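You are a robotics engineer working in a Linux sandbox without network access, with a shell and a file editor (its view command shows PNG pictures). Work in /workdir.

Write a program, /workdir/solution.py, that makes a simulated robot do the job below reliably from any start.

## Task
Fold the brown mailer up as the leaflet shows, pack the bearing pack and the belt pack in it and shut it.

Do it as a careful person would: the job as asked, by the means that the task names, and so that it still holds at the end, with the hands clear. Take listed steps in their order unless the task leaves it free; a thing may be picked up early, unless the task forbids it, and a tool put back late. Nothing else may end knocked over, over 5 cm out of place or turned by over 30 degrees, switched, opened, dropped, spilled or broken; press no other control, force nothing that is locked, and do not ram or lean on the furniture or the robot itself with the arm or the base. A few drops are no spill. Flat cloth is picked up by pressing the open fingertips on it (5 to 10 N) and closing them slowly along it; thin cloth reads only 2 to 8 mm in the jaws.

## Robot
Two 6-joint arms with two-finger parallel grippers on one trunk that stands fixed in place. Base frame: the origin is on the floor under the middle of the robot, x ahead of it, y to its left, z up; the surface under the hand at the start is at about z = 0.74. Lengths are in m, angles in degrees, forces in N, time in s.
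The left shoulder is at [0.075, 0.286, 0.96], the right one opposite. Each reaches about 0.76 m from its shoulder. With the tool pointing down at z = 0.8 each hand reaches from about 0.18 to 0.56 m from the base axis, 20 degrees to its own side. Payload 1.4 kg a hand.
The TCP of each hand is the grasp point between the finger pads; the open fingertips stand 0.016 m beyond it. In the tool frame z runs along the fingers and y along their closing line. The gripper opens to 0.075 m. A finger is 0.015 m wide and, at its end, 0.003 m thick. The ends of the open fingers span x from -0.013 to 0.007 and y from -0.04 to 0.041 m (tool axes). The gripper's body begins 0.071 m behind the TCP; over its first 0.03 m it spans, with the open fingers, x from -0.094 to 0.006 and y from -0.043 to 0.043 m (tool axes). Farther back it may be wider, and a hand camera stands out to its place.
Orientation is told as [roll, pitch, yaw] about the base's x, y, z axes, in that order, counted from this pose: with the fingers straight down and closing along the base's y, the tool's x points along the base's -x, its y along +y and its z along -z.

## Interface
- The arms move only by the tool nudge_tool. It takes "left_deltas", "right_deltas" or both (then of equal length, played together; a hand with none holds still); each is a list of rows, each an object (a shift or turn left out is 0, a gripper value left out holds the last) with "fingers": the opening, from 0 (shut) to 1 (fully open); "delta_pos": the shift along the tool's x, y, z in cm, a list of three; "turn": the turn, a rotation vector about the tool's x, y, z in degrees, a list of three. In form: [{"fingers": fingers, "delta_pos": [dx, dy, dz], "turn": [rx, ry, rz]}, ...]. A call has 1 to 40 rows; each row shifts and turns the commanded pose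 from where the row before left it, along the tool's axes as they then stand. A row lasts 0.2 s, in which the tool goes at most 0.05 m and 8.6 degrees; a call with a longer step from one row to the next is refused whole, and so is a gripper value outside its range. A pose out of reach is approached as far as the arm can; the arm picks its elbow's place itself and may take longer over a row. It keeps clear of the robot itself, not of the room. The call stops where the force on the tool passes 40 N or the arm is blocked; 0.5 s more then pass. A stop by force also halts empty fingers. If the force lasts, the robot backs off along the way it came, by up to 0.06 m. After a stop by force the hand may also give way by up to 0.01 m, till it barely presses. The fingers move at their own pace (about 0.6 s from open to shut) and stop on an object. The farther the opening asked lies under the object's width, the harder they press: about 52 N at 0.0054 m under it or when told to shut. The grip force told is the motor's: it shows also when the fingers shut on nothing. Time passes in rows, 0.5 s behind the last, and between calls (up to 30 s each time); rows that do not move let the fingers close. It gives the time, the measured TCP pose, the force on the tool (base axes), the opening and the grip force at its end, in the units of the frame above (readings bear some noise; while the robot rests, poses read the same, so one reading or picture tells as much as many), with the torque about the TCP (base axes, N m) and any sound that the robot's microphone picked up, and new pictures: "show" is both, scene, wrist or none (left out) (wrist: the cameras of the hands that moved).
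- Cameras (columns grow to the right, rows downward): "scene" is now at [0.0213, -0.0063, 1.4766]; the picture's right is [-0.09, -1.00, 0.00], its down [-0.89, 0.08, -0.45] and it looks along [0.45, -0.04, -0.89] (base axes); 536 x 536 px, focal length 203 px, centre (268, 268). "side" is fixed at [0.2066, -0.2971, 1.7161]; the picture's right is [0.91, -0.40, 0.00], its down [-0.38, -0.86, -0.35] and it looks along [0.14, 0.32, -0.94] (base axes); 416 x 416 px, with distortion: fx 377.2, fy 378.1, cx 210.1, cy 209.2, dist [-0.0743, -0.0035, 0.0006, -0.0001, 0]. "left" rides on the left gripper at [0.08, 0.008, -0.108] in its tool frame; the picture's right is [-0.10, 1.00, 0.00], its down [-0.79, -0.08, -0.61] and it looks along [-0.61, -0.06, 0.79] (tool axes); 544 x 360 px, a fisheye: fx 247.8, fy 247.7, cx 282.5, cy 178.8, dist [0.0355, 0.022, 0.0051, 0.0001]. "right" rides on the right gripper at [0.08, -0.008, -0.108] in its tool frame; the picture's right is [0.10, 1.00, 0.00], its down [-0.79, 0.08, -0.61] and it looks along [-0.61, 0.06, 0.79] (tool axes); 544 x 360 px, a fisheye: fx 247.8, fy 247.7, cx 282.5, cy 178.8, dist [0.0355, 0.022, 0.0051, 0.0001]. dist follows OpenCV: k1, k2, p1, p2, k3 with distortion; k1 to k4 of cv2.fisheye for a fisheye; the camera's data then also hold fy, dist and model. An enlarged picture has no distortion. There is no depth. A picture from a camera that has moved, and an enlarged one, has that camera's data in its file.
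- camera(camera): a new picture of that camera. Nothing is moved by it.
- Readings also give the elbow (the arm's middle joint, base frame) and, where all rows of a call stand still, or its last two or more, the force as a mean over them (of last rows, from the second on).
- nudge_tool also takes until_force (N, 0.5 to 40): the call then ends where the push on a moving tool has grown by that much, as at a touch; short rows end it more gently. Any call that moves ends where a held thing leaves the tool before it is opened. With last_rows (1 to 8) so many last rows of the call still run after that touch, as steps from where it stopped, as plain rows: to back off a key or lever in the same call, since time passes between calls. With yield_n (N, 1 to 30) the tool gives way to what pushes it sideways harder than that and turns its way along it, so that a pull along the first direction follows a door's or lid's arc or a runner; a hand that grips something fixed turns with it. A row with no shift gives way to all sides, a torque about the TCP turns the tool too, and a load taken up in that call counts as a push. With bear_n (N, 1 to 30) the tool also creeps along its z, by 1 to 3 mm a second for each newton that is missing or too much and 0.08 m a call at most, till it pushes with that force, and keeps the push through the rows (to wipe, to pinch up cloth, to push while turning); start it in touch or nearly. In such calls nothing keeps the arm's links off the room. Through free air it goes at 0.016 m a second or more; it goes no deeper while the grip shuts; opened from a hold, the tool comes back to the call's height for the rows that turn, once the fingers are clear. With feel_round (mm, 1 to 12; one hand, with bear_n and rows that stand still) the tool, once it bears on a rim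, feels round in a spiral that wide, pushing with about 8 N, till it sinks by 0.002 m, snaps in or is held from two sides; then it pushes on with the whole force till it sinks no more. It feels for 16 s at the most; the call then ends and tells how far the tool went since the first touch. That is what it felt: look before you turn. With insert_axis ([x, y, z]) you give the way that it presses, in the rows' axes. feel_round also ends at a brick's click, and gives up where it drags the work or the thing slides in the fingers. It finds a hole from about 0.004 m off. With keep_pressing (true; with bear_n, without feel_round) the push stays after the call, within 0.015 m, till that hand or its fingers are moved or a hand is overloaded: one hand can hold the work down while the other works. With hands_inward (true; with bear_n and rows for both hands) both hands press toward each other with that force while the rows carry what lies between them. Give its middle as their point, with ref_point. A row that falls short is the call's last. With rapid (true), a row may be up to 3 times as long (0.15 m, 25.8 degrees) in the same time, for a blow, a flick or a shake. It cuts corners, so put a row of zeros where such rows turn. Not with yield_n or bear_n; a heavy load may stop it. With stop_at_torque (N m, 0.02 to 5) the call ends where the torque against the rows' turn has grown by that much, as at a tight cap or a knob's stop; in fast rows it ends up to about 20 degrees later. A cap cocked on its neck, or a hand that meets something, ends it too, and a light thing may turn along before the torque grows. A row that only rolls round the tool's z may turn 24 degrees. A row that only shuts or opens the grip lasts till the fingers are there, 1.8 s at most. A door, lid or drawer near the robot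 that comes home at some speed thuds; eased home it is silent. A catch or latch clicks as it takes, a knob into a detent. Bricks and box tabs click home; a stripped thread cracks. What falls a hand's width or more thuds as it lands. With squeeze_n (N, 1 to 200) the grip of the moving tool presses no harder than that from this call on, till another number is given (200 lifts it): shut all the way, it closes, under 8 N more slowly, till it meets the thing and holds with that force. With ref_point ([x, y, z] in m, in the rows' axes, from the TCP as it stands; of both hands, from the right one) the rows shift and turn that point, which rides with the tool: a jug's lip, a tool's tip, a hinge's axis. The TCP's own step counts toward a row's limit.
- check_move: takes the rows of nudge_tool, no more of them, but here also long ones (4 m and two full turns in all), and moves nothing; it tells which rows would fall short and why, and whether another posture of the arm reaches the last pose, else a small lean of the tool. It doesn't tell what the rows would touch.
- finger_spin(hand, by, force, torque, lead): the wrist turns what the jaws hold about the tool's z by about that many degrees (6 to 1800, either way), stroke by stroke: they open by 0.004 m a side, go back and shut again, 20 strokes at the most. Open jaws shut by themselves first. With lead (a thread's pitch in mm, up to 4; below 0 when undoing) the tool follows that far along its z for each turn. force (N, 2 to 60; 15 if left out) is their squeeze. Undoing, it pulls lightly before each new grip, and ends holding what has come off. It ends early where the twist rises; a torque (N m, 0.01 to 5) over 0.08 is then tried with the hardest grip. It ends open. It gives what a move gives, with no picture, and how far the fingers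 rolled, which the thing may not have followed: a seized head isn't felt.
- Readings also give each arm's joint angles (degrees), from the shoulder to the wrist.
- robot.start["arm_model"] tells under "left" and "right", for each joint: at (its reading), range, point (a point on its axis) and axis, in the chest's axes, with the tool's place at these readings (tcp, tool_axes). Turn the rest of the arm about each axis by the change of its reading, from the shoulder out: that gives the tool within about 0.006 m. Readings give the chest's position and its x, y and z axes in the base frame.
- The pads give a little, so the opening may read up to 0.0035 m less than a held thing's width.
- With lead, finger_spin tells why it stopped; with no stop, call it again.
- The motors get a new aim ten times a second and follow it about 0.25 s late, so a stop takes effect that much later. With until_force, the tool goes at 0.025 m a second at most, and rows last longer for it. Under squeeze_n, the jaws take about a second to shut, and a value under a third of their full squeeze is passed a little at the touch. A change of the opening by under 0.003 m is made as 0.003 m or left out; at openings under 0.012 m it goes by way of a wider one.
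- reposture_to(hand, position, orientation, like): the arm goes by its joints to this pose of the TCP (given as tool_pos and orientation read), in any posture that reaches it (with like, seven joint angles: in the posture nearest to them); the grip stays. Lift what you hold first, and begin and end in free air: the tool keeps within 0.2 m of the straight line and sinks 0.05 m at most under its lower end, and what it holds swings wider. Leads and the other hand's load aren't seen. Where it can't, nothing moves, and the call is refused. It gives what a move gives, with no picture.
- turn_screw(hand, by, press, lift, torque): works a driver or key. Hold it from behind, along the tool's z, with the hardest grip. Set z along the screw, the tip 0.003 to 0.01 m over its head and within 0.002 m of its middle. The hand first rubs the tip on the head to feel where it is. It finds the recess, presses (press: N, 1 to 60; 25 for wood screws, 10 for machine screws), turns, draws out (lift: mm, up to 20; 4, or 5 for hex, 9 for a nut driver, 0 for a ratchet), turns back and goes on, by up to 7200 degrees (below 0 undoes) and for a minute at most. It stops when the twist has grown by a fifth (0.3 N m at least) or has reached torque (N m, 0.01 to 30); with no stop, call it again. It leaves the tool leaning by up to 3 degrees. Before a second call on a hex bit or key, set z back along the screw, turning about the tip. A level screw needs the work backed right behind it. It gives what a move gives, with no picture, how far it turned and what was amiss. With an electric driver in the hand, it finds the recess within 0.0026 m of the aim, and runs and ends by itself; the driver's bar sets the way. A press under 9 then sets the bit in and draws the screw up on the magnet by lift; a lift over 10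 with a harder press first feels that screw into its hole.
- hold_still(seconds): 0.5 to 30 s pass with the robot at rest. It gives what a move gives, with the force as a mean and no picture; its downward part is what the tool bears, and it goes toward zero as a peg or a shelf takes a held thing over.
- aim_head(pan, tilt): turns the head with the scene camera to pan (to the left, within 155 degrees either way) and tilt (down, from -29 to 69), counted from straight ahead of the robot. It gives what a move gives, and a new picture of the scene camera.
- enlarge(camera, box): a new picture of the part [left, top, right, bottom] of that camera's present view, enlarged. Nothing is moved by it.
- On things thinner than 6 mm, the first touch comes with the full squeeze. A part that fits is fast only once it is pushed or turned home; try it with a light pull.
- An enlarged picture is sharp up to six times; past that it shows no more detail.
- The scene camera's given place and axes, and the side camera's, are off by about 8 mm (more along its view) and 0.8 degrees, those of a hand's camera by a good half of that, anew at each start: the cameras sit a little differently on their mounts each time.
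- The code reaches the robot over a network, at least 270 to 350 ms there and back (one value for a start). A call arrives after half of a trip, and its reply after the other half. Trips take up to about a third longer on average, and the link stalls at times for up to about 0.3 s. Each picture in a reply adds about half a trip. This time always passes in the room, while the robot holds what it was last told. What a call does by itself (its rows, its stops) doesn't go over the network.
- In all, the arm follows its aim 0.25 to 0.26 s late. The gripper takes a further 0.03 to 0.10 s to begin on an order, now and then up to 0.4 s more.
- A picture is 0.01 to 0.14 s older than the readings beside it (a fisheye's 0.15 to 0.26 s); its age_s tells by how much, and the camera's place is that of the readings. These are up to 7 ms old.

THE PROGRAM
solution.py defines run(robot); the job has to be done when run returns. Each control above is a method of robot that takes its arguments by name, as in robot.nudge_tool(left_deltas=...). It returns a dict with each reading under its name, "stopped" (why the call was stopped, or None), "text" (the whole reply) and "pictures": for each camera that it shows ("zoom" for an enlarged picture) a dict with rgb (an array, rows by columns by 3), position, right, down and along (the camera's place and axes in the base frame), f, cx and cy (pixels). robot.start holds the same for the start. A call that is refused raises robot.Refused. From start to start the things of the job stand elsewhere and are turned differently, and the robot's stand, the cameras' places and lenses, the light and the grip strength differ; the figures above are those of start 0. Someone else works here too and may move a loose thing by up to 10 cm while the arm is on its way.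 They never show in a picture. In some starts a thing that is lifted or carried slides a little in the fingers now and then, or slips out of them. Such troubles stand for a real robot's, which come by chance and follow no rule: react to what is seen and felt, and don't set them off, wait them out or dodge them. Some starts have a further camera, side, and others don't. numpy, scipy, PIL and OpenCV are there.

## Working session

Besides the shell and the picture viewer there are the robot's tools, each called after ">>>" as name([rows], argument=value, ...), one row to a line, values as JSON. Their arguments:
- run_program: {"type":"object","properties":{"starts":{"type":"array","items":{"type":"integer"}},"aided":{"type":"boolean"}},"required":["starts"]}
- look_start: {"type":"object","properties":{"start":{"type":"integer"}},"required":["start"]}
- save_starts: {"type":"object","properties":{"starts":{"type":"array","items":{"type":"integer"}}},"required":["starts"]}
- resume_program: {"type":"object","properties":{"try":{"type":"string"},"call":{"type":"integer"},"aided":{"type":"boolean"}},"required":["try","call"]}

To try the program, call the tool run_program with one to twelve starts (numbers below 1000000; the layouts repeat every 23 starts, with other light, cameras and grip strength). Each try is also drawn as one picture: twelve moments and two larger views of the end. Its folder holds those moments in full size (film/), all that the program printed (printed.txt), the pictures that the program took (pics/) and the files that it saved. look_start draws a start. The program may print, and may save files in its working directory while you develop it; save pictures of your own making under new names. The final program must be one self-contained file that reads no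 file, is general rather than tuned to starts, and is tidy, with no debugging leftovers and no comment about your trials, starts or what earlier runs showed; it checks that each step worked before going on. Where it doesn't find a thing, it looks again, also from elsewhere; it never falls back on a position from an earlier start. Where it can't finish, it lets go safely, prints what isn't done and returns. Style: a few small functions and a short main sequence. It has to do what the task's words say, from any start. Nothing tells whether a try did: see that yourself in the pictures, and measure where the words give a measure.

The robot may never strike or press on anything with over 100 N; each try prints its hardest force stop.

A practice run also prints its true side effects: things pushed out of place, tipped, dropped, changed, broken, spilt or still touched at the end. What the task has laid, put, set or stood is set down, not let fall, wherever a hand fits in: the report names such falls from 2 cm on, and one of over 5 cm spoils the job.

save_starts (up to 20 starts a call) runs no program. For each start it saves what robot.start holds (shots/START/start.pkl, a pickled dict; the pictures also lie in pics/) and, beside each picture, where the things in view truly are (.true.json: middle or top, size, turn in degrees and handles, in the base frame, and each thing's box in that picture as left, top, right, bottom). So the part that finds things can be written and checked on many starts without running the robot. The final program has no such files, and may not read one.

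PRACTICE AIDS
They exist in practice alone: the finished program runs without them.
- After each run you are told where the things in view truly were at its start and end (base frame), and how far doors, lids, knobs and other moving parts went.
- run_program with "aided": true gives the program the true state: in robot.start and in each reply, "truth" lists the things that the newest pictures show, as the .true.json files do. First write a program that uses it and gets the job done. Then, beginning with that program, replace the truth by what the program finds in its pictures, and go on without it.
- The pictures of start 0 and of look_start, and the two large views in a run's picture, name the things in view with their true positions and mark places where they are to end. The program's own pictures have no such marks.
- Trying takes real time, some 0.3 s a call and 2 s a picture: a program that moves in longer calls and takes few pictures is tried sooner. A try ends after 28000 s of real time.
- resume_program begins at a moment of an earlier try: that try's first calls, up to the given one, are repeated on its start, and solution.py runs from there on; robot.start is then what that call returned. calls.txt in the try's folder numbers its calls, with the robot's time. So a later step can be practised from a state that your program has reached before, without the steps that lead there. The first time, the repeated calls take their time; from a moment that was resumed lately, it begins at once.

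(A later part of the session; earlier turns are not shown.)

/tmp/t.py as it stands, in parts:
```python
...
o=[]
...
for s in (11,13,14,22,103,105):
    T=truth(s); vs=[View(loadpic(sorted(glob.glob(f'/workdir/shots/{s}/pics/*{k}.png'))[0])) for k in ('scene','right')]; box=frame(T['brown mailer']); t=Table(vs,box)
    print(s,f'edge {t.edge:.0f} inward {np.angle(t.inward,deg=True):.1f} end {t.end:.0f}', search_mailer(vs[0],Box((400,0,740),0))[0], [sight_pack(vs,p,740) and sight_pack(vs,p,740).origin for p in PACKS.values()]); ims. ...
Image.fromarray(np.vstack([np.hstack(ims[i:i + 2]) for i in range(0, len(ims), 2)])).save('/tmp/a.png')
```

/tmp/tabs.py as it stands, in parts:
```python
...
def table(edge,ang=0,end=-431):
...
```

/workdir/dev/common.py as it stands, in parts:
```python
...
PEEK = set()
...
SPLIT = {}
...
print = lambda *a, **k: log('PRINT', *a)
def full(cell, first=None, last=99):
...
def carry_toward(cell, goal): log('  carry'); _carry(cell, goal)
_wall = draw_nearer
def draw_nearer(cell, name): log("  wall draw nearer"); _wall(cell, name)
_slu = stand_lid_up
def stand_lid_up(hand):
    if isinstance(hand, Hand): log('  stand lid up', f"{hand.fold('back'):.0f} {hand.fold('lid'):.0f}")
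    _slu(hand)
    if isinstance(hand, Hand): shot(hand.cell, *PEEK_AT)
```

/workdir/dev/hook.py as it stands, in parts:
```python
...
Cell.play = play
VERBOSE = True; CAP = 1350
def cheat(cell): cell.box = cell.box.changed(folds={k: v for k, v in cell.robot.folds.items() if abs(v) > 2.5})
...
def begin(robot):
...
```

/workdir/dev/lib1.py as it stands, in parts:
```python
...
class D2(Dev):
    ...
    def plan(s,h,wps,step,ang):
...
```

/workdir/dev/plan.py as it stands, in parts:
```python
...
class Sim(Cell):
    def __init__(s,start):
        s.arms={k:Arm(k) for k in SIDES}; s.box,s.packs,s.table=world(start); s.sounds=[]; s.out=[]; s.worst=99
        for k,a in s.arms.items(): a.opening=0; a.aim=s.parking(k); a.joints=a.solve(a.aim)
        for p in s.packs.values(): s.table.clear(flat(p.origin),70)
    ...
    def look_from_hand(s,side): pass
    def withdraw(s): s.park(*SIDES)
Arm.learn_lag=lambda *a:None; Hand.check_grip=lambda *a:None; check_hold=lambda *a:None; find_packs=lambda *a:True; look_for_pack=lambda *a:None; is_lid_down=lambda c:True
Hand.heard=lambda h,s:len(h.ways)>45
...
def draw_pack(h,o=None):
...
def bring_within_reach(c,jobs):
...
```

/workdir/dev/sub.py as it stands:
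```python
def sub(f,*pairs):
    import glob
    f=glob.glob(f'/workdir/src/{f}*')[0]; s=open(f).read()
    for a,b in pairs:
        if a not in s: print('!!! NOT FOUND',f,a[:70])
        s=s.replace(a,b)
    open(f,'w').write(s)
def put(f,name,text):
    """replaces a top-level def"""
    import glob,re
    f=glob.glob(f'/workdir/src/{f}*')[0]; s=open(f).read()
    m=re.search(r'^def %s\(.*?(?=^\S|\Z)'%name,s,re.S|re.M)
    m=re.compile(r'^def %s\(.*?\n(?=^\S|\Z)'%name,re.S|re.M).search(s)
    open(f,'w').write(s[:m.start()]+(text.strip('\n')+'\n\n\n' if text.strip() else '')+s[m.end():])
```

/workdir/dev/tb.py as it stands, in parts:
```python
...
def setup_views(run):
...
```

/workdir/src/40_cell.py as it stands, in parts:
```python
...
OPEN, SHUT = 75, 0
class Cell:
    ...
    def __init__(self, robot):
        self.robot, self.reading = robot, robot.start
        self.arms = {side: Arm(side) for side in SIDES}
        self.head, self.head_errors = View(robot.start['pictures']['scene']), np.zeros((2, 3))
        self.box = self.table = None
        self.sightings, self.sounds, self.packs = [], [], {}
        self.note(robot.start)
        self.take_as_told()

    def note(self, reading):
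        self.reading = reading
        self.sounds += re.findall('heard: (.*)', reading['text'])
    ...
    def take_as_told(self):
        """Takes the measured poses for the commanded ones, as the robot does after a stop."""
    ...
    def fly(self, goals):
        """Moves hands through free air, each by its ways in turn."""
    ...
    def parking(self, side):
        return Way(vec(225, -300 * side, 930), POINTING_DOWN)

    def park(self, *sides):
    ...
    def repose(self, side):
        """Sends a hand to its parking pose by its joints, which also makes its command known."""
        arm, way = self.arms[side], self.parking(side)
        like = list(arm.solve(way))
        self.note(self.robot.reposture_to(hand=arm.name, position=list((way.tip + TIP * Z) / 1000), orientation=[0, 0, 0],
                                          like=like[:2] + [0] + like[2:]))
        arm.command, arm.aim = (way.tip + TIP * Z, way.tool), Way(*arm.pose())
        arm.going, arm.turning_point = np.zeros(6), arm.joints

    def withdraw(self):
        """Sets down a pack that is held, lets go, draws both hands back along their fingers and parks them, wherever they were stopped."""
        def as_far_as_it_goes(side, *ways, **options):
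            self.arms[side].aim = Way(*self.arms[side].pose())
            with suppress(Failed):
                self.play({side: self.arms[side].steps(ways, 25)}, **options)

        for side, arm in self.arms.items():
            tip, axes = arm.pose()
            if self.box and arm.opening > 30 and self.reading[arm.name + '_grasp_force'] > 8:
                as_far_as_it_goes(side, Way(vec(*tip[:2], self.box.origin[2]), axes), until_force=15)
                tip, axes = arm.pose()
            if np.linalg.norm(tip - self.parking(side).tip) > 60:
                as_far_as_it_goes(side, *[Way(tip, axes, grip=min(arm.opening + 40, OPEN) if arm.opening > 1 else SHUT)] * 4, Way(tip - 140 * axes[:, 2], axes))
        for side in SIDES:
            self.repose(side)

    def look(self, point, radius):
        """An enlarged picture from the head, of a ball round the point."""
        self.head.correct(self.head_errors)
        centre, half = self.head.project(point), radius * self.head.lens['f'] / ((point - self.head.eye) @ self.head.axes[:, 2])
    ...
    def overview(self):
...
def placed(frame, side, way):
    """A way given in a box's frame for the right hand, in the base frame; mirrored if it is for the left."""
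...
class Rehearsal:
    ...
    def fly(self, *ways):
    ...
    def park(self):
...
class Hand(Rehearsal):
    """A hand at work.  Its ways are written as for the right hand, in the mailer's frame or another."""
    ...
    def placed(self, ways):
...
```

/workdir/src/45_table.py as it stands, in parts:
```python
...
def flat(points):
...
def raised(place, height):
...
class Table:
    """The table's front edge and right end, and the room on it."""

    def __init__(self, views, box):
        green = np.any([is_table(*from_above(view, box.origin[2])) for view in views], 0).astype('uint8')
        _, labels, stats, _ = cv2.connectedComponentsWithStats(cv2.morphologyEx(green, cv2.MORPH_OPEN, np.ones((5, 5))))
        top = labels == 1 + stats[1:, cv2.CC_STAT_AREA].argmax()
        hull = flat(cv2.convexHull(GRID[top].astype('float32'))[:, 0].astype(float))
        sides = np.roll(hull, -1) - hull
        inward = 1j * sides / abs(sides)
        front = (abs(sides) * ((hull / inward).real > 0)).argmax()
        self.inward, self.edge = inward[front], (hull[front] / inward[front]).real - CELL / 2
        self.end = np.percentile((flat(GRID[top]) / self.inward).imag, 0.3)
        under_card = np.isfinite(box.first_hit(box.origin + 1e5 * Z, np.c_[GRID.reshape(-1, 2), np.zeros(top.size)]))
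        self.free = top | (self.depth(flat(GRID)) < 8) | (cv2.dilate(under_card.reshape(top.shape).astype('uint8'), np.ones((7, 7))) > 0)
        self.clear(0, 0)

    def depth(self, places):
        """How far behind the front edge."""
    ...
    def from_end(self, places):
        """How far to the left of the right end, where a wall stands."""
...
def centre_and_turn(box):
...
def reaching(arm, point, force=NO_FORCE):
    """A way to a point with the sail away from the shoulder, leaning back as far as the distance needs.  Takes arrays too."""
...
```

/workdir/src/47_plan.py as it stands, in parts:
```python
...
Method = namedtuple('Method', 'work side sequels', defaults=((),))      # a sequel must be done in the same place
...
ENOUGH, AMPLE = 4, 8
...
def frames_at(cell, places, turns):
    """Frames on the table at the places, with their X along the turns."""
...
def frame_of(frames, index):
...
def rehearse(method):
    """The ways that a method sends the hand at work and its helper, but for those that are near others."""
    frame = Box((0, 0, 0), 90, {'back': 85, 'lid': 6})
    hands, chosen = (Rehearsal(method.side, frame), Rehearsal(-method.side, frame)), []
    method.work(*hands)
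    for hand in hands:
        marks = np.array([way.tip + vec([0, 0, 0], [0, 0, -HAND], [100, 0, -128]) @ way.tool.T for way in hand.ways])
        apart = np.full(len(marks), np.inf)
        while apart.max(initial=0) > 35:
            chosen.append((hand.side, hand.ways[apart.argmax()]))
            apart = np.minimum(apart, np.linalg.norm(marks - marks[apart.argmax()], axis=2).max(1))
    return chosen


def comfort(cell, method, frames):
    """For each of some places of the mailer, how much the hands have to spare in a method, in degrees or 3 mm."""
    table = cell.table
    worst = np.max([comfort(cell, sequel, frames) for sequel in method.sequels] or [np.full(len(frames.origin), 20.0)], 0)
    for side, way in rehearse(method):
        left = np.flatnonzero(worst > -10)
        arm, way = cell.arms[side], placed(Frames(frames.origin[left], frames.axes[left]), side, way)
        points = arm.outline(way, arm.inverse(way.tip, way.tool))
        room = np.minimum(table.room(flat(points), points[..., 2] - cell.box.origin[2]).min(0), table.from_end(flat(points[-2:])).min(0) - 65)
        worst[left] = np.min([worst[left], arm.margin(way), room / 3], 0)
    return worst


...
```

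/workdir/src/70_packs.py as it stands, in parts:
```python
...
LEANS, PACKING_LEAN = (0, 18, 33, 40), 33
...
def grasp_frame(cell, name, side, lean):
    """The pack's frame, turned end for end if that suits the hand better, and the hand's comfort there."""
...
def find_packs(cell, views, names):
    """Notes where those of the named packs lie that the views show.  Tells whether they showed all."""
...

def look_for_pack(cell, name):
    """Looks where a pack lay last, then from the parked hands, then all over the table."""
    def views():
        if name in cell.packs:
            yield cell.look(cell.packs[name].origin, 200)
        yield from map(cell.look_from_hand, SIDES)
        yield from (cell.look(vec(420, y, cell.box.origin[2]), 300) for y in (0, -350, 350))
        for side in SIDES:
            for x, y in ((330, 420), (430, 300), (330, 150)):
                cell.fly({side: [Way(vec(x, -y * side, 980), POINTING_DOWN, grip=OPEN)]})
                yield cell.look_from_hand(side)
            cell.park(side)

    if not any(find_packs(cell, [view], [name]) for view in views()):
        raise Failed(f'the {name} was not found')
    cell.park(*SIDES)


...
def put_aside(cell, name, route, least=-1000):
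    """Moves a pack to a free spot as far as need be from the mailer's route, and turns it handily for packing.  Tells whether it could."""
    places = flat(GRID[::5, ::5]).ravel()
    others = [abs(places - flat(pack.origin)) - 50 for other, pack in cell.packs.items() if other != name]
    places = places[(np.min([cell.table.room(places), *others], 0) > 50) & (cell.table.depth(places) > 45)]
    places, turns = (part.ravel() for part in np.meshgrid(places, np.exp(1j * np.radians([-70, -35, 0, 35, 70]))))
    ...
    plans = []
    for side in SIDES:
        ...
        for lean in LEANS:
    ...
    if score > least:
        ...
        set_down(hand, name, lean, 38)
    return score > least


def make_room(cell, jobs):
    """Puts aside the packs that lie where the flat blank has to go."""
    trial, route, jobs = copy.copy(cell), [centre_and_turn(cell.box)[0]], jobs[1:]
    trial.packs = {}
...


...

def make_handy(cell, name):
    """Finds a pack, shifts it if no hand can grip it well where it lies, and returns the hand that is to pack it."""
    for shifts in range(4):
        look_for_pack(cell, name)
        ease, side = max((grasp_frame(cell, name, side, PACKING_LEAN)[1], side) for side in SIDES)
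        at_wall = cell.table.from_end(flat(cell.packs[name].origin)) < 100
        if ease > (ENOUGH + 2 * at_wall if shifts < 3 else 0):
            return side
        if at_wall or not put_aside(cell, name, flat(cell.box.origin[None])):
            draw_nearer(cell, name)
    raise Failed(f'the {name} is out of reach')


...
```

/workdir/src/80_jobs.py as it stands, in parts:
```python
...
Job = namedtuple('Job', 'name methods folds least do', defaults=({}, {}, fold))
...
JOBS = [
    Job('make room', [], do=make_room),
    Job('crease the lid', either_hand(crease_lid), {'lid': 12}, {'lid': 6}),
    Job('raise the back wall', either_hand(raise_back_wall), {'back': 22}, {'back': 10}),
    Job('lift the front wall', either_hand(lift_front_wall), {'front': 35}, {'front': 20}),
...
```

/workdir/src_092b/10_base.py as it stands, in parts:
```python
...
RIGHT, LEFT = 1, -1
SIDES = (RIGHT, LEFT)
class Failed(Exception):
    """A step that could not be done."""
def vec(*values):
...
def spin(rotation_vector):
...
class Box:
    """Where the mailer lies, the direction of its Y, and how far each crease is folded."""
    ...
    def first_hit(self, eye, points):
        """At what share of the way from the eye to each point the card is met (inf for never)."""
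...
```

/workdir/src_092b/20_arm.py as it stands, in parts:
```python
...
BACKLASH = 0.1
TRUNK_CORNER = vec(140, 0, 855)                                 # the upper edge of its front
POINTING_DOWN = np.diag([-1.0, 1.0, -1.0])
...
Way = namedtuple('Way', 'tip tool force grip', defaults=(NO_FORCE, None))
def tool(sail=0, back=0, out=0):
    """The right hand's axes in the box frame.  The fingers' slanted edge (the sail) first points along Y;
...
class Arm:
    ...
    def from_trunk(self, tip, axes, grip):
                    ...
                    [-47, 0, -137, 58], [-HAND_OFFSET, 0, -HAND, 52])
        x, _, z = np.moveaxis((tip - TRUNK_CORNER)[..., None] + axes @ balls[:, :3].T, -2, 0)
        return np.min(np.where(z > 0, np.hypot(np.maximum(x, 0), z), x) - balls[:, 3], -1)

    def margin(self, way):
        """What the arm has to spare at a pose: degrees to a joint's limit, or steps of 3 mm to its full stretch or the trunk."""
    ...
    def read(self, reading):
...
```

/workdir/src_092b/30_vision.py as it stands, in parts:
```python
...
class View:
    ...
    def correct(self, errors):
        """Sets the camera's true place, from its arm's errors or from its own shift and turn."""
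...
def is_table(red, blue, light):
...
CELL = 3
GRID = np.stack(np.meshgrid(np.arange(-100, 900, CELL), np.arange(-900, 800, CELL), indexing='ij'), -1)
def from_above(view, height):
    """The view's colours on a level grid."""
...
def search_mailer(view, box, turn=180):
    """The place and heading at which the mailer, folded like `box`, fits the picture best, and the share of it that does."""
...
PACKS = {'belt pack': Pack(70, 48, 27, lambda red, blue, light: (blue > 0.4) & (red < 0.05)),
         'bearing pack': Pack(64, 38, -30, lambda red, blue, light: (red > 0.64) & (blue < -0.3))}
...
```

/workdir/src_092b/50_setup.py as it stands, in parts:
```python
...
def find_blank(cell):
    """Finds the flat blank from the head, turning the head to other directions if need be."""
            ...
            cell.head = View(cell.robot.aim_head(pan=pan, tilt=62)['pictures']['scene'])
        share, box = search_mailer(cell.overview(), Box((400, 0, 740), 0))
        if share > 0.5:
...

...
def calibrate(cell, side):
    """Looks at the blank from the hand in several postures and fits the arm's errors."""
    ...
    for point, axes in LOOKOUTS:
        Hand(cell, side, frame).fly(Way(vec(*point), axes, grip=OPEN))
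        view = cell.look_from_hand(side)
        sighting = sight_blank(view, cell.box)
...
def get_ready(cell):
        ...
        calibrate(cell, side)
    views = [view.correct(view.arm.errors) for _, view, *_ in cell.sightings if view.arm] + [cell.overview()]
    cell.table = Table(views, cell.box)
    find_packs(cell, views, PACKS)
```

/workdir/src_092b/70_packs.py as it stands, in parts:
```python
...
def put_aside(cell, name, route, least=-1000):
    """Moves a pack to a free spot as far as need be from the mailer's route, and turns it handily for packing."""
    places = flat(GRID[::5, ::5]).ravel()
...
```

View /tmp/a.png

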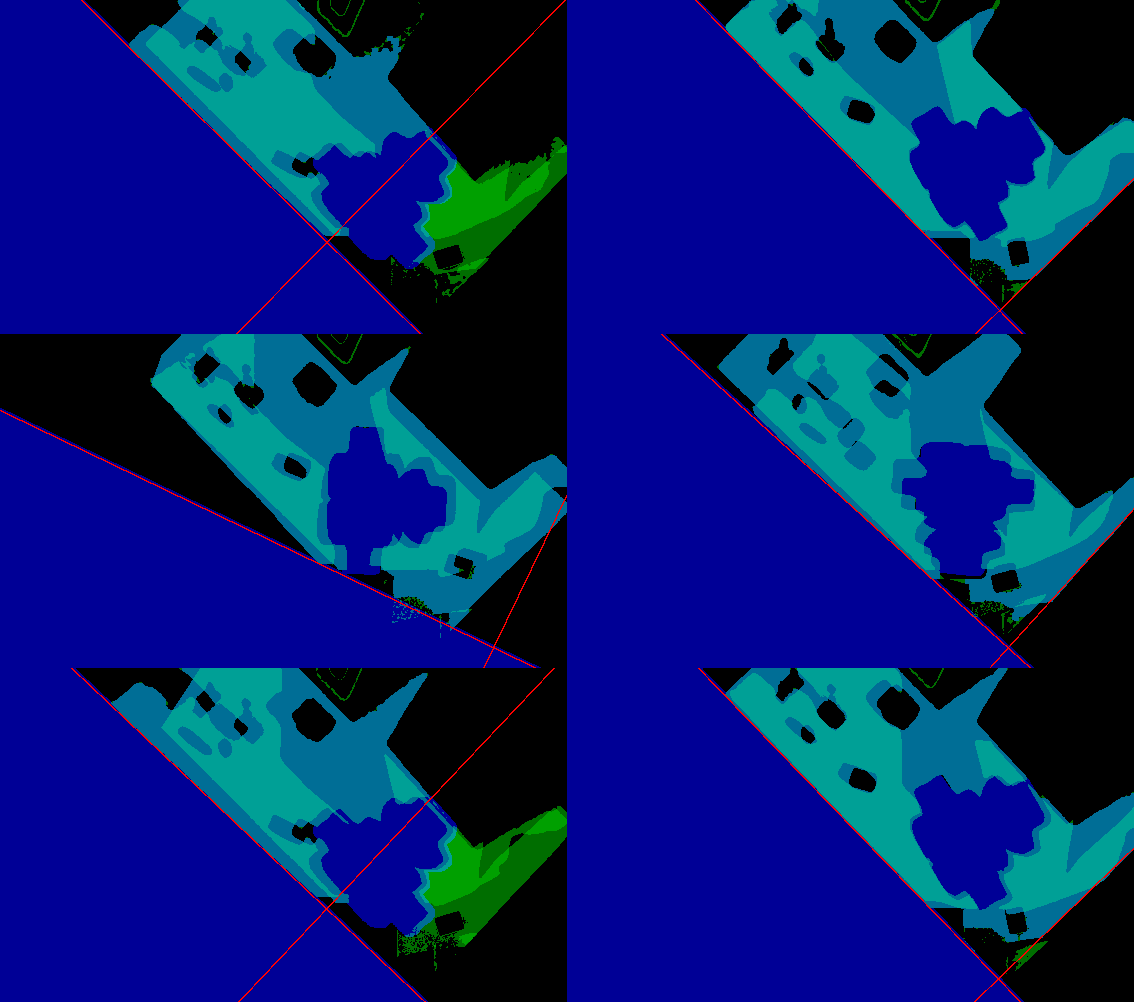

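```bash
cd /workdir; cat > /tmp/e.py <<'E'
exec(open('/workdir/dev/sub.py').read())
sub('20',("TRUNK_CORNER = vec(140, 0, 855)                                 # the upper edge of its front","TRUNK_CORNER = vec(140, 440, 855)"),
("""        x, _, z = np.moveaxis((tip - TRUNK_CORNER)[..., None] + axes @ balls[:, :3].T, -2, 0)
        return np.min(np.where(z > 0, np.hypot(np.maximum(x, 0), z), x) - balls[:, 3], -1)""",
"""        beyond = abs(tip[..., None] + axes @ balls[:, :3].T) - TRUNK_CORNER[:, None]
        return np.min(np.linalg.norm(np.maximum(beyond, 0), axis=-2) - balls[:, 3], -1)"""))
sub('40',("""        self.take_as_told()

    def note(""","""        self.take_as_told()
        self.parked_swing = {RIGHT: min(0, self.arms[RIGHT].joints[0]), LEFT: 0}

    def note("""),
("""        return Way(vec(225, -300 * side, 930), POINTING_DOWN)""","""        \"\"\"Ahead of the shoulder, or as far to the right as the arm stood at first, where the table reaches round to that side.\"\"\"
        swing = spin(self.parked_swing[side] * Z)
        return Way(self.arms[side].shoulder + swing @ vec(165, 0, -30), swing @ POINTING_DOWN)"""),
("""orientation=[0, 0, 0],
                                          like=like[:2] + [0] + like[2:]))""","""
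                                          orientation=[0, 0, float(self.parked_swing[side])], like=like[:2] + [0] + like[2:]))"""))
sub('40',("/ 1000), \n","/ 1000),\n"))
sub('45',("""        green = np.any([is_table(*from_above(view, box.origin[2])) for view in views], 0).astype('uint8')
        _, labels, stats, _ = cv2.connectedComponentsWithStats(cv2.morphologyEx(green, cv2.MORPH_OPEN, np.ones((5, 5))))
        top = labels == 1 + stats[1:, cv2.CC_STAT_AREA].argmax()
        hull = flat(cv2.convexHull(GRID[top].astype('float32'))[:, 0].astype(float))
        sides = np.roll(hull, -1) - hull
        inward = 1j * sides / abs(sides)
        front = (abs(sides) * ((hull / inward).real > 0)).argmax()
        self.inward, self.edge = inward[front], (hull[front] / inward[front]).real - CELL / 2
        self.end = np.percentile((flat(GRID[top]) / self.inward).imag, 0.3)
        under_card = np.isfinite(box.first_hit(box.origin + 1e5 * Z, np.c_[GRID.reshape(-1, 2), np.zeros(top.size)]))
        self.free = top | (self.depth(flat(GRID)) < 8) | (cv2.dilate(under_card.reshape(top.shape).astype('uint8'), np.ones((7, 7))) > 0)
""","""        level, places = box.origin[2], flat(GRID)
        green = np.any([is_table(*from_above(view, level)) & (abs(places - flat(view.eye)) < 1.8 * (view.eye[2] - level)) for view in views], 0)
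        green = cv2.morphologyEx(green.astype('uint8'), cv2.MORPH_OPEN, np.ones((5, 5)))
        card = np.isfinite(box.first_hit(box.origin + 1e5 * Z, raised(places.ravel(), 0))).reshape(green.shape)
        card = cv2.dilate(card.astype('uint8'), np.ones((7, 7)))
        labels = cv2.connectedComponents(green | card)[1]
        top = labels == labels[card > 0][0]
        bare = places[top & (green > 0)]
        normals = np.exp(1j * np.radians(np.arange(-70, 70, 0.25)))
        depths = (bare[::3] / normals[:, None]).real
        edges = np.percentile(depths, 0.05, axis=1)
        front = (depths < edges[:, None] + 10).sum(1).argmax()
        self.inward, self.edge = normals[front], edges[front] - CELL / 2
        self.end = np.percentile((bare / self.inward).imag, 0.3)
        self.free = top | (self.depth(places) < 8)
"""))
sub('47',("""@ way.tool.T for way in hand.ways])""","""@ way.tool.T + 10 * way.force for way in hand.ways])"""),
("""        worst[left] = np.min([worst[left], arm.margin(way), room / 3], 0)""",
"""        if way.force.min(initial=0) < -3:
            room = np.minimum(room, table.depth(flat(way.tip)) + 4)
        worst[left] = np.min([worst[left], arm.margin(way), room / 3], 0)"""))
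sub('47',("if way.force.min(initial=0) < -3:","if np.any(way.force[:, 2] < -3):"))
sub('50',("""        Hand(cell, side, frame).fly(Way(vec(*point), axes, grip=OPEN))
        view""","""        way = placed(frame, side, Way(vec(*point), axes, grip=OPEN))
        if arm.margin(way) < 2:
            continue
        cell.fly({side: [way]})
        view"""),
("""    views = [view.correct(view.arm.errors) for _, view, *_ in cell.sightings if view.arm] + [cell.overview()]
""","""    views = [view.correct(view.arm.errors) for _, view, *_ in cell.sightings if view.arm] + [cell.look_from_hand(RIGHT), cell.overview()]
"""),
("""    find_packs(cell, views, PACKS)
""","""    find_packs(cell, views, PACKS)


def look_closely(cell, jobs):
    \"\"\"Brings the blank to where the folding begins, and fits the arms' errors once more there.\"\"\"
    bring_within_reach(cell, jobs[1:])
    find_blank(cell)
    for side in SIDES:
        calibrate(cell, side)
    return True
"""),
("""        share, box = search_mailer(cell.overview(), Box((400, 0, 740), 0))""","""        share, box = search_mailer(cell.overview(), cell.box or Box((400, 0, 740), 0))"""))
sub('80',("""    Job('make room', [], do=make_room),
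""","""    Job('make room', [], do=make_room),
    Job('look closely', [], do=look_closely),
"""))
sub('70',("[centre_and_turn(cell.box)[0]], jobs[1:]","[centre_and_turn(cell.box)[0]], [job for job in jobs if job.methods]"),
("""        for side in SIDES:
            for x, y in ((330, 420), (430, 300), (330, 150)):
                cell.fly({side: [Way(vec(x, -y * side, 980), POINTING_DOWN, grip=OPEN)]})
                yield cell.look_from_hand(side)
            cell.park(side)
""","""        for place in (cell.table.edge + 60 + 1j * (cell.table.end + np.arange(150, 900, 180))) * cell.table.inward:
            arm = min(cell.arms.values(), key=lambda arm: abs(place - flat(arm.shoulder)))
            way = reaching(arm, raised(place, 950))._replace(grip=OPEN)
            if arm.margin(way) > 2:
                cell.fly({arm.side: [way]})
                yield cell.look_from_hand(arm.side)
                cell.park(arm.side)
"""))
E
python3 /tmp/e.py; sed -i "s/s.arms={k:Arm(k) for k in SIDES}; s.box/s.parked_swing={1:-68*(start in SKEW),-1:0}; s.arms={k:Arm(k) for k in SIDES}; s.box/; s/^Arm.learn_lag=/find_blank=lambda c:None; calibrate=lambda c,s:c.out.append(' cal%d'%sum(c.arms[s].margin(placed(Box((*(c.arms[s].shoulder+unit(t:=(c.box.point(MIDDLE)-c.arms[s].shoulder)*(1,1,0))*np.clip(np.linalg.norm(t)-30,360,450))[:2],740),bearing(*t[:2])-40*s),s,Way(vec(*p),a,grip=75)))>2 for p,a in LOOKOUTS))\nArm.learn_lag=/" dev/plan.py
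cat > /tmp/t2.py <<'E'
exec(open('/workdir/dev/tb.py').read().split("if __name__")[0])
for run in sorted(glob.glob('/workdir/runs/092_start*')):
    run=run.split('/')[-1]; cell,views=setup_views(run); t0=time.time(); t=Table(views,cell.box); o=cell.table
    print(run, f'edge {t.edge:.0f} inward {np.angle(t.inward, deg=True):.1f} end {t.end:.0f}   old {o.edge:.0f} {np.angle(o.inward, deg=True):.1f} {o.end:.0f}  free {t.free.sum()-o.free.sum()} {time.time()-t0:.1f}s')
E
(python3 /tmp/t2.py > /tmp/p1.txt 2>&1 &); python3 /tmp/t.py | tail -6 | cut -c1-60; python3 dev/plan.py 11 13 14 22 15 21 0 | cut -c1-330; cat /tmp/p1.txt
```

```text
11 edge -410 inward 47.8 end -924 0.9723699 [array([ 128.1, 
13 edge 335 inward -45.8 end -369 1.1275063 [array([ 143.3, 
14 edge 256 inward -47.2 end -352 1.1422002 [array([ 200.5, 
22 edge 320 inward -44.8 end -386 1.1184497 [array([ 157.7, 
103 edge -387 inward 46.5 end -945 0.9845819 [array([ 131.6,
105 edge 334 inward -46.0 end -367 1.1577988 [array([ 140.5,
11 e283 a-45 end-382:  P(bear,R,18)d 2R:14 cal5 cal4 2R:14d 3R:11 4L:12 5L:9c 6R:13 7R:13c 8L:14 9R:15c 10R:8 11L:20 12L:7 DRAW P(belt,R,0) 13R:20 P(belt,R,33) 14R:20 P(bear,R,33) 15L:10 16R:13 17R:13 (17s)
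13 e333 a-45 end-382:  P(bear,R,33)dd 2R:6 cal5 cal4 2R:6 3L:4d 4L:16 5L:15 6R:10c 7R:11c 8L:14c 9R:13 10R:12 11L:20c 12L:11 13R:20 P(belt,R,33) 14R:20 P(bear,R,33)c 15L:10c 16R:6 17R:6 (23s)
14 e283 a-45 end-382:  P(bear,R,18)dd 2R:12 cal5 cal5 2R:12d 3R:13 4L:14 5L:13c 6R:13 7R:13c 8L:14 9R:15c 10R:8 11L:20 12L:7 13R:20 P(belt,R,33) 14R:20 P(bear,R,33) 15L:10 16R:13 17R:13 (14s)
22 e333 a-45 end-382:  P(belt,R,0)dddddd 2R:6 cal5 cal4 2R:6d 3L:13ddd 4L:13 5L:12 6R:11c 7R:11c 8L:14c 9R:13 10R:12 11L:20c 12L:11 13R:20 P(belt,R,33) FAILED bearing pack: the bearing pack is out of reach make_handy (25s)
15 e333 a0 end-479:  P(belt,R,33) P(bear,L,18)ddd 2R:5 cal5 cal5 2R:5 3R:8 4L:11 5L:8c 6R:16 7R:15c 8L:8 9R:12 10R:12 11L:12 12L:12 13R:20 P(belt,R,33) 14L:20 P(bear,L,33) 15R:8 16R:9 17L:15 (8s)
21 e333 a0 end-479:  P(bear,L,0)ddddd 2L:5 cal5 cal5 2L:5 3L:10 4R:11 5R:8c 6R:15 7R:15c 8L:8 9R:12 10R:12 11L:12 12L:12 13R:20 P(belt,R,33) 14L:20 P(bear,L,33) 15R:8 16R:9 17L:15 (12s)
0 e233 a0 end-429:  P(belt,R,33) P(bear,L,0)d 2L:7 cal5 cal5 2L:7 3L:9 4R:13 5R:11c 6L:10 7R:15 8L:10 9R:18 10R:7 11L:18 12L:8 13R:20 P(belt,R,33) 14L:20 P(bear,L,33) 15R:7 16R:11 17L:20 (12s)
092_start46 edge 234 inward 0.0 end -426   old 234 0.0 -429  free -13601 1.2s
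092_start48 edge 234 inward -0.8 end -425   old 234 -0.4 -429  free -14242 1.0s
092_start53 edge 228 inward 0.0 end -477   old 227 0.5 -481  free -14207 0.8s
092_start54 edge 179 inward -0.2 end -478   old 178 -0.4 -478  free -8949 0.9s
092_start55 edge 227 inward 0.2 end -475   old 227 0.5 -478  free -14073 0.7s
092_start56 edge 277 inward 0.2 end -429   old 274 0.5 -432  free -12995 1.1s
092_start61 edge 337 inward -0.8 end -475   old 337 -0.8 -476  free -10395 1.1s
092_start62 edge 287 inward 0.5 end -479   old 286 0.5 -479  free -11893 1.5s
092_start63 edge 288 inward 0.0 end -420   old 288 0.0 -423  free -13130 1.4s
092_start64 edge 231 inward 1.0 end -424   old 230 1.2 -427  free -13684 1.3s
092_start66 edge 182 inward -1.0 end -428   old 181 -0.8 -433  free -8796 1.3s
092_start67 edge 326 inward 0.8 end -428   old 325 0.8 -431  free -11819 1.4s
```

```bash
cd /workdir; cat > /tmp/e.py <<'E'
exec(open('/workdir/dev/sub.py').read())
sub('45',("front = (depths < edges[:, None] + 10).sum(1).argmax()","front = ((depths < edges[:, None] + 10).sum(1) * (edges > 0)).argmax()"))
put('70','draw_nearer','''def draw_nearer(cell, name):
    """Draws a pack toward the open table in front of an arm, with a fingertip."""
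    place, turns, plans = flat(cell.packs[name].origin), np.exp(1j * np.radians(np.arange(0, 360, 15))), []
    ends = place + 75 * turns
    free = (cell.table.room(ends) > 35) & (cell.table.depth(ends) > 35) & (abs(ends[:, None] - flat(cell.box.edges()[0])).min(1) > 35)
    for arm in cell.arms.values():
        frames = frames_at(cell, np.full(len(turns), place), arm.side * turns)
        costs = abs(abs(ends - flat(arm.shoulder)) - 380) - np.minimum(cell.table.from_end(ends), 170)
        costs = np.where(free & (comfort(cell, Method(draw_pack, arm.side), frames) > 1), costs, np.inf)
        plans.append((costs.min(), arm.side, frame_of(frames, costs.argmin())))
    cost, side, frame = min(plans, key=lambda plan: plan[0])
    if cost < np.inf:
        draw_pack(Hand(cell, side, frame))


def bring_to_hand(cell, name):
    """Finds a pack, and draws it nearer for as long as no hand can grip it well."""
    look_for_pack(cell, name)
    for _ in range(3):
        if max(grasp_frame(cell, name, side, lean)[1] for side in SIDES for lean in LEANS) < ENOUGH + 2:
            draw_nearer(cell, name)
            look_for_pack(cell, name)
''')
put('70','make_handy','''def make_handy(cell, name):
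    """Shifts a pack if it cannot be gripped for packing where it lies, and returns the hand that is to pack it."""
    def best_hand():
        return max((grasp_frame(cell, name, side, PACKING_LEAN)[1], side) for side in SIDES)

    bring_to_hand(cell, name)
    if best_hand()[0] < ENOUGH:
        put_aside(cell, name, flat(cell.box.origin[None]))
    if best_hand()[0] < 0:
        raise Failed(f'the {name} is out of reach')
    return best_hand()[1]
''')
sub('70',("""    return score > least
""",""),('''and turns it handily for packing.  Tells whether it could."""''','''and turns it handily for packing."""'''),
("""            look_for_pack(cell, name)
            put_aside(cell, name, np.array(route), apart + 20)""","""            bring_to_hand(cell, name)
            put_aside(cell, name, np.array(route), apart + 20)"""))
E
python3 /tmp/e.py; (python3 dev/plan.py 6 12 19 16 18 4 > /tmp/p1.txt 2>&1 &); python3 dev/plan.py 11 13 14 22 | cut -c1-330; cat /tmp/p1.txt;  python3 /tmp/t.py | tail -6 | cut -c1-60
```

```text
11 e283 a-45 end-382:  DRAW P(belt,R,0) P(bear,R,33)d 2R:14 cal5 cal4 2R:14d 3R:11 4L:12 5L:9c 6R:13 7R:13c 8L:14 9R:15c 10R:8 11L:20 12L:7 13R:20 P(belt,R,33) 14R:20 P(bear,R,33) 15L:10 16R:13 17R:13 (16s)
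13 e333 a-45 end-382:  P(bear,R,33)dd 2R:6 cal5 cal4 2R:6 3L:4d 4L:16 5L:15 6R:10c 7R:11c 8L:14c 9R:13 10R:12 11L:20c 12L:11 13R:20 P(belt,R,33) 14R:20 P(bear,R,33)c 15L:10c 16R:6 17R:6 (24s)
14 e283 a-45 end-382:  P(bear,R,18)dd 2R:12 cal5 cal5 2R:12d 3R:13 4L:14 5L:13c 6R:13 7R:13c 8L:14 9R:15c 10R:8 11L:20 12L:7 13R:20 P(belt,R,33) 14R:20 P(bear,R,33) 15L:10 16R:13 17R:13 (16s)
22 e333 a-45 end-382:  P(belt,R,0) DRAW P(bear,R,33)ddddddd 2R:4 cal5 cal4 2R:4d 3L:13ddd 4L:14 5L:13 6R:11c 7R:11c 8L:14c 9R:13 10R:12 11L:20c 12L:11 13R:20 P(belt,R,33) 14R:20 P(bear,R,33)c 15L:10c 16R:6 17R:6 (32s)
6 e274 a-0 end-479:  DRAW P(belt,R,0) P(bear,L,0)dd 2R:8 cal5 cal5 2R:8 3R:7 4L:12 5L:11c 6R:10 7R:15 8L:14 9R:12 10R:9 11L:19 12L:9 13R:20 P(belt,R,33) 14L:20 P(bear,L,33)c 15R:13 16R:16 17L:17 (14s)
12 e233 a0 end-479:  P(bear,L,18)dd 2R:9 cal5 cal5 2R:9 3R:8 4L:13 5L:11c 6L:10 7R:15 8L:15 9R:12 10R:9 11L:18 12L:9 DRAW 13R:20 P(belt,R,33) 14L:20 P(bear,L,33)c 15R:13 16R:16 17L:17 (13s)
19 e283 a0 end-479:  DRAW P(belt,R,18) P(bear,L,18)ddd 2R:10 cal5 cal5 2R:10 3R:9 4L:10 5L:8c 6L:10 7R:15 8L:15 9R:12 10R:9 11L:18 12L:9 13R:20 P(belt,R,33) 14L:20 P(bear,L,33)c 15R:13 16R:16 17L:17 (13s)
16 e283 a0 end-479:  P(bear,L,33)dd 2R:12 cal5 cal5 2R:12 3R:9 4L:10 5L:5c 6L:10 7R:15 8L:15 9R:12 10R:9 11L:18 12L:9 13R:20 P(belt,R,33) 14L:20 P(bear,L,33)c 15R:13 16R:16 17L:17 (12s)
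18 e233 a0 end-479:  P(bear,L,0)d 2L:11 cal5 cal5 2L:11 3L:8 4R:10 5R:9c 6L:10 7R:15 8L:15 9R:12 10R:9 11L:18 12L:9 13R:20 P(belt,R,33) 14L:20 P(bear,L,33)c 15R:13 16R:16 17L:17 (16s)
4 e167 a2 end-451:  P(belt,R,33) P(bear,L,0)d 2R:13 cal5 cal5 2R:13d 3R:15 4L:15 5L:14c 6L:12 7R:12 8L:8 9R:12c 10R:15 11L:14 12L:12 13R:19 P(belt,R,33) 14L:20 P(bear,L,33) 15R:12 16R:13 17L:19 (11s)
11 edge 256 inward -47.0 end -354 0.9723699 [array([ 128.1, 
13 edge 335 inward -45.8 end -369 1.1275063 [array([ 143.3, 
14 edge 256 inward -47.2 end -352 1.1422002 [array([ 200.5, 
22 edge 320 inward -44.8 end -386 1.1184497 [array([ 157.7, 
103 edge 241 inward -48.8 end -331 0.9845819 [array([ 131.6,
105 edge 334 inward -46.0 end -367 1.1577988 [array([ 140.5,
```

```bash
cd /workdir; cat > /tmp/e.py <<'E'
exec(open('/workdir/dev/sub.py').read())
sub('45',('''"""The table's front edge and right end, and the room on it."""''','''"""The table's front edge and right end, and the room on it.  The last of the views is the head's, which alone gives the edge."""'''),
("""        green = np.any([is_table(*from_above(view, level)) & (abs(places - flat(view.eye)) < 1.8 * (view.eye[2] - level)) for view in views], 0)
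        green = cv2.morphologyEx(green.astype('uint8'), cv2.MORPH_OPEN, np.ones((5, 5)))
""","""        greens = [is_table(*from_above(view, level)) & (abs(places - flat(view.eye)) < 1.8 * (view.eye[2] - level)) for view in views]
        green = cv2.morphologyEx(np.any(greens, 0).astype('uint8'), cv2.MORPH_OPEN, np.ones((5, 5)))
"""),
("""        bare = places[top & (green > 0)]
""","""        bare = top & (green > 0)
"""),("(bare[::3] / normals","(places[bare & greens[-1]][::3] / normals"),("np.percentile((bare / self.inward)","np.percentile((places[bare] / self.inward)"))
E
python3 /tmp/e.py; sed -i "s/for k in ('scene','right')/for k in ('right','scene')/; s/search_mailer(vs\[0\]/search_mailer(vs[1]/" /tmp/t.py; (python3 /tmp/t2.py > /tmp/p1.txt 2>&1 &); python3 /tmp/t.py | tail -6 | cut -c1-40; 
cat > dev/f.py <<'E'
SPLIT.update(fold_back_wall=5, bend_on=4); PEEK |= {'push_ear', 'shut_lid', 'roll_flat_flap', 'roll_curled_flap'}
def run(robot): full(begin(robot))
E
sed -i 's/CAP = 1350/CAP = 1600/' dev/hook.py; python3 dev/mk.py dev/f.py | tail -5; sleep 20; cat /tmp/p1.txt; cat dev/mk.py | cut -c1-220
```

```text
11 edge 280 inward -45.2 end -371 0.9723
13 edge 335 inward -45.8 end -369 1.1275
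14 edge 287 inward -44.8 end -379 1.1422
22 edge 330 inward -44.0 end -394 1.1184
103 edge 283 inward -45.2 end -365 0.984
105 edge 334 inward -46.0 end -367 1.157
092_start46 edge 238 inward 0.0 end -426   old 234 0.0 -429  free -13351 2.1s
092_start48 edge 235 inward -0.8 end -425   old 234 -0.4 -429  free -14121 0.9s
092_start53 edge 232 inward 0.0 end -477   old 227 0.5 -481  free -13976 0.9s
092_start54 edge 184 inward 0.0 end -480   old 178 -0.4 -478  free -8504 0.8s
092_start55 edge 229 inward 0.5 end -477   old 227 0.5 -478  free -13856 1.1s
092_start56 edge 278 inward 0.2 end -429   old 274 0.5 -432  free -12995 1.1s
092_start61 edge 339 inward -1.0 end -472   old 337 -0.8 -476  free -10300 1.6s
092_start62 edge 288 inward 0.8 end -481   old 286 0.5 -479  free -11749 0.9s
092_start63 edge 288 inward 0.0 end -420   old 288 0.0 -423  free -13130 1.1s
092_start64 edge 232 inward 1.2 end -427   old 230 1.2 -427  free -13523 1.0s
092_start66 edge 187 inward -0.8 end -431   old 181 -0.8 -433  free -8409 1.1s
092_start67 edge 328 inward 0.8 end -428   old 325 0.8 -431  free -11668 1.0s
"""python3 dev/mk.py experiment.py [RUN checkpoint] -> solution.py (dev build)"""
import sys,glob,base64,zlib,pickle
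src=''.join(open(f).read() for f in sorted(glob.glob('/workdir/src/*.py')))
state='None'
if len(sys.argv)>2:
    run=glob.glob(f'/workdir/runs/{sys.argv[2]}*')[-1]; raw=open(f'{run}/ck_{sys.argv[3]}.pkl','rb').read()
    state=repr(base64.b64encode(zlib.compress(raw)).decode()); print('resume',run.split('/')[-1],'call',pickle.loads(raw)['n'])
out=src+open('/workdir/dev/hook.py').read()+f'\nSTATE = {state}\n'+open('/workdir/dev/common.py').read()+open(sys.argv[1]).read()
compile(out,'solution.py','exec'); open('/workdir/solution.py','w').write(out)
if len(sys.argv)>2:
    import os,types,traceback; os.chdir('/tmp'); g={}; exec(compile(out,'solution.py','exec'),g)
    import numpy as np,itertools; BP=np.array(list(itertools.product((-90,6),(-57,57),(-86,-112)))+list(itertools.product((72,104),(-22,22),(-110,-145)))); lowest=[99]
    worst=[99,None]; said=[]
    def play(self,steps,**kw):
        for s,st in steps.items():
            a=self.arms[s]
            for w in st:
                m=a.margin(w)
                low=(w.tip+BP@w.tool.T)[:,2].min()-740
                if low<lowest[0]: lowest[:]=round(low),a.name,self.box.local(w.tip).round()
                if m<worst[0]: worst[:]=m,(a.name,self.box.local(w.tip).round())
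            a.aim=st[-1]; a.joints=a.solve(a.aim)
            g_=[w.grip for w in st if w.grip is not None]
            if g_: a.opening=g_[-1]
    def check(self,side,ways):
        for w in ways:
            m=self.arms[side].margin(w)
            if m<2 and not said.append(1) and len(said)<5: print('UNREACHABLE',self.arms[side].name,self.box.local(w.tip).round(),self.arms[side].solve(w).round(), 'line',[f.lineno for f in traceback.extract_stack() if f
    C=g['Cell']; C.play=play; C.check_reach=check; C.look=C.overview=C.track=C.look_from_hand=lambda *a,**k:None; g['drag_toward']=lambda c,goal:setattr(c,'box',Box_(goal.origin,goal.heading,c.box.folds)); Box_=g['Box'];
    try: g['run'](types.SimpleNamespace(start={},Refused=Exception))
    except Exception: print('DRY:',traceback.format_exc()[-500:])
    print('dry run: worst margin %.0f'%worst[0],worst[1],'lowest body',lowest)
```

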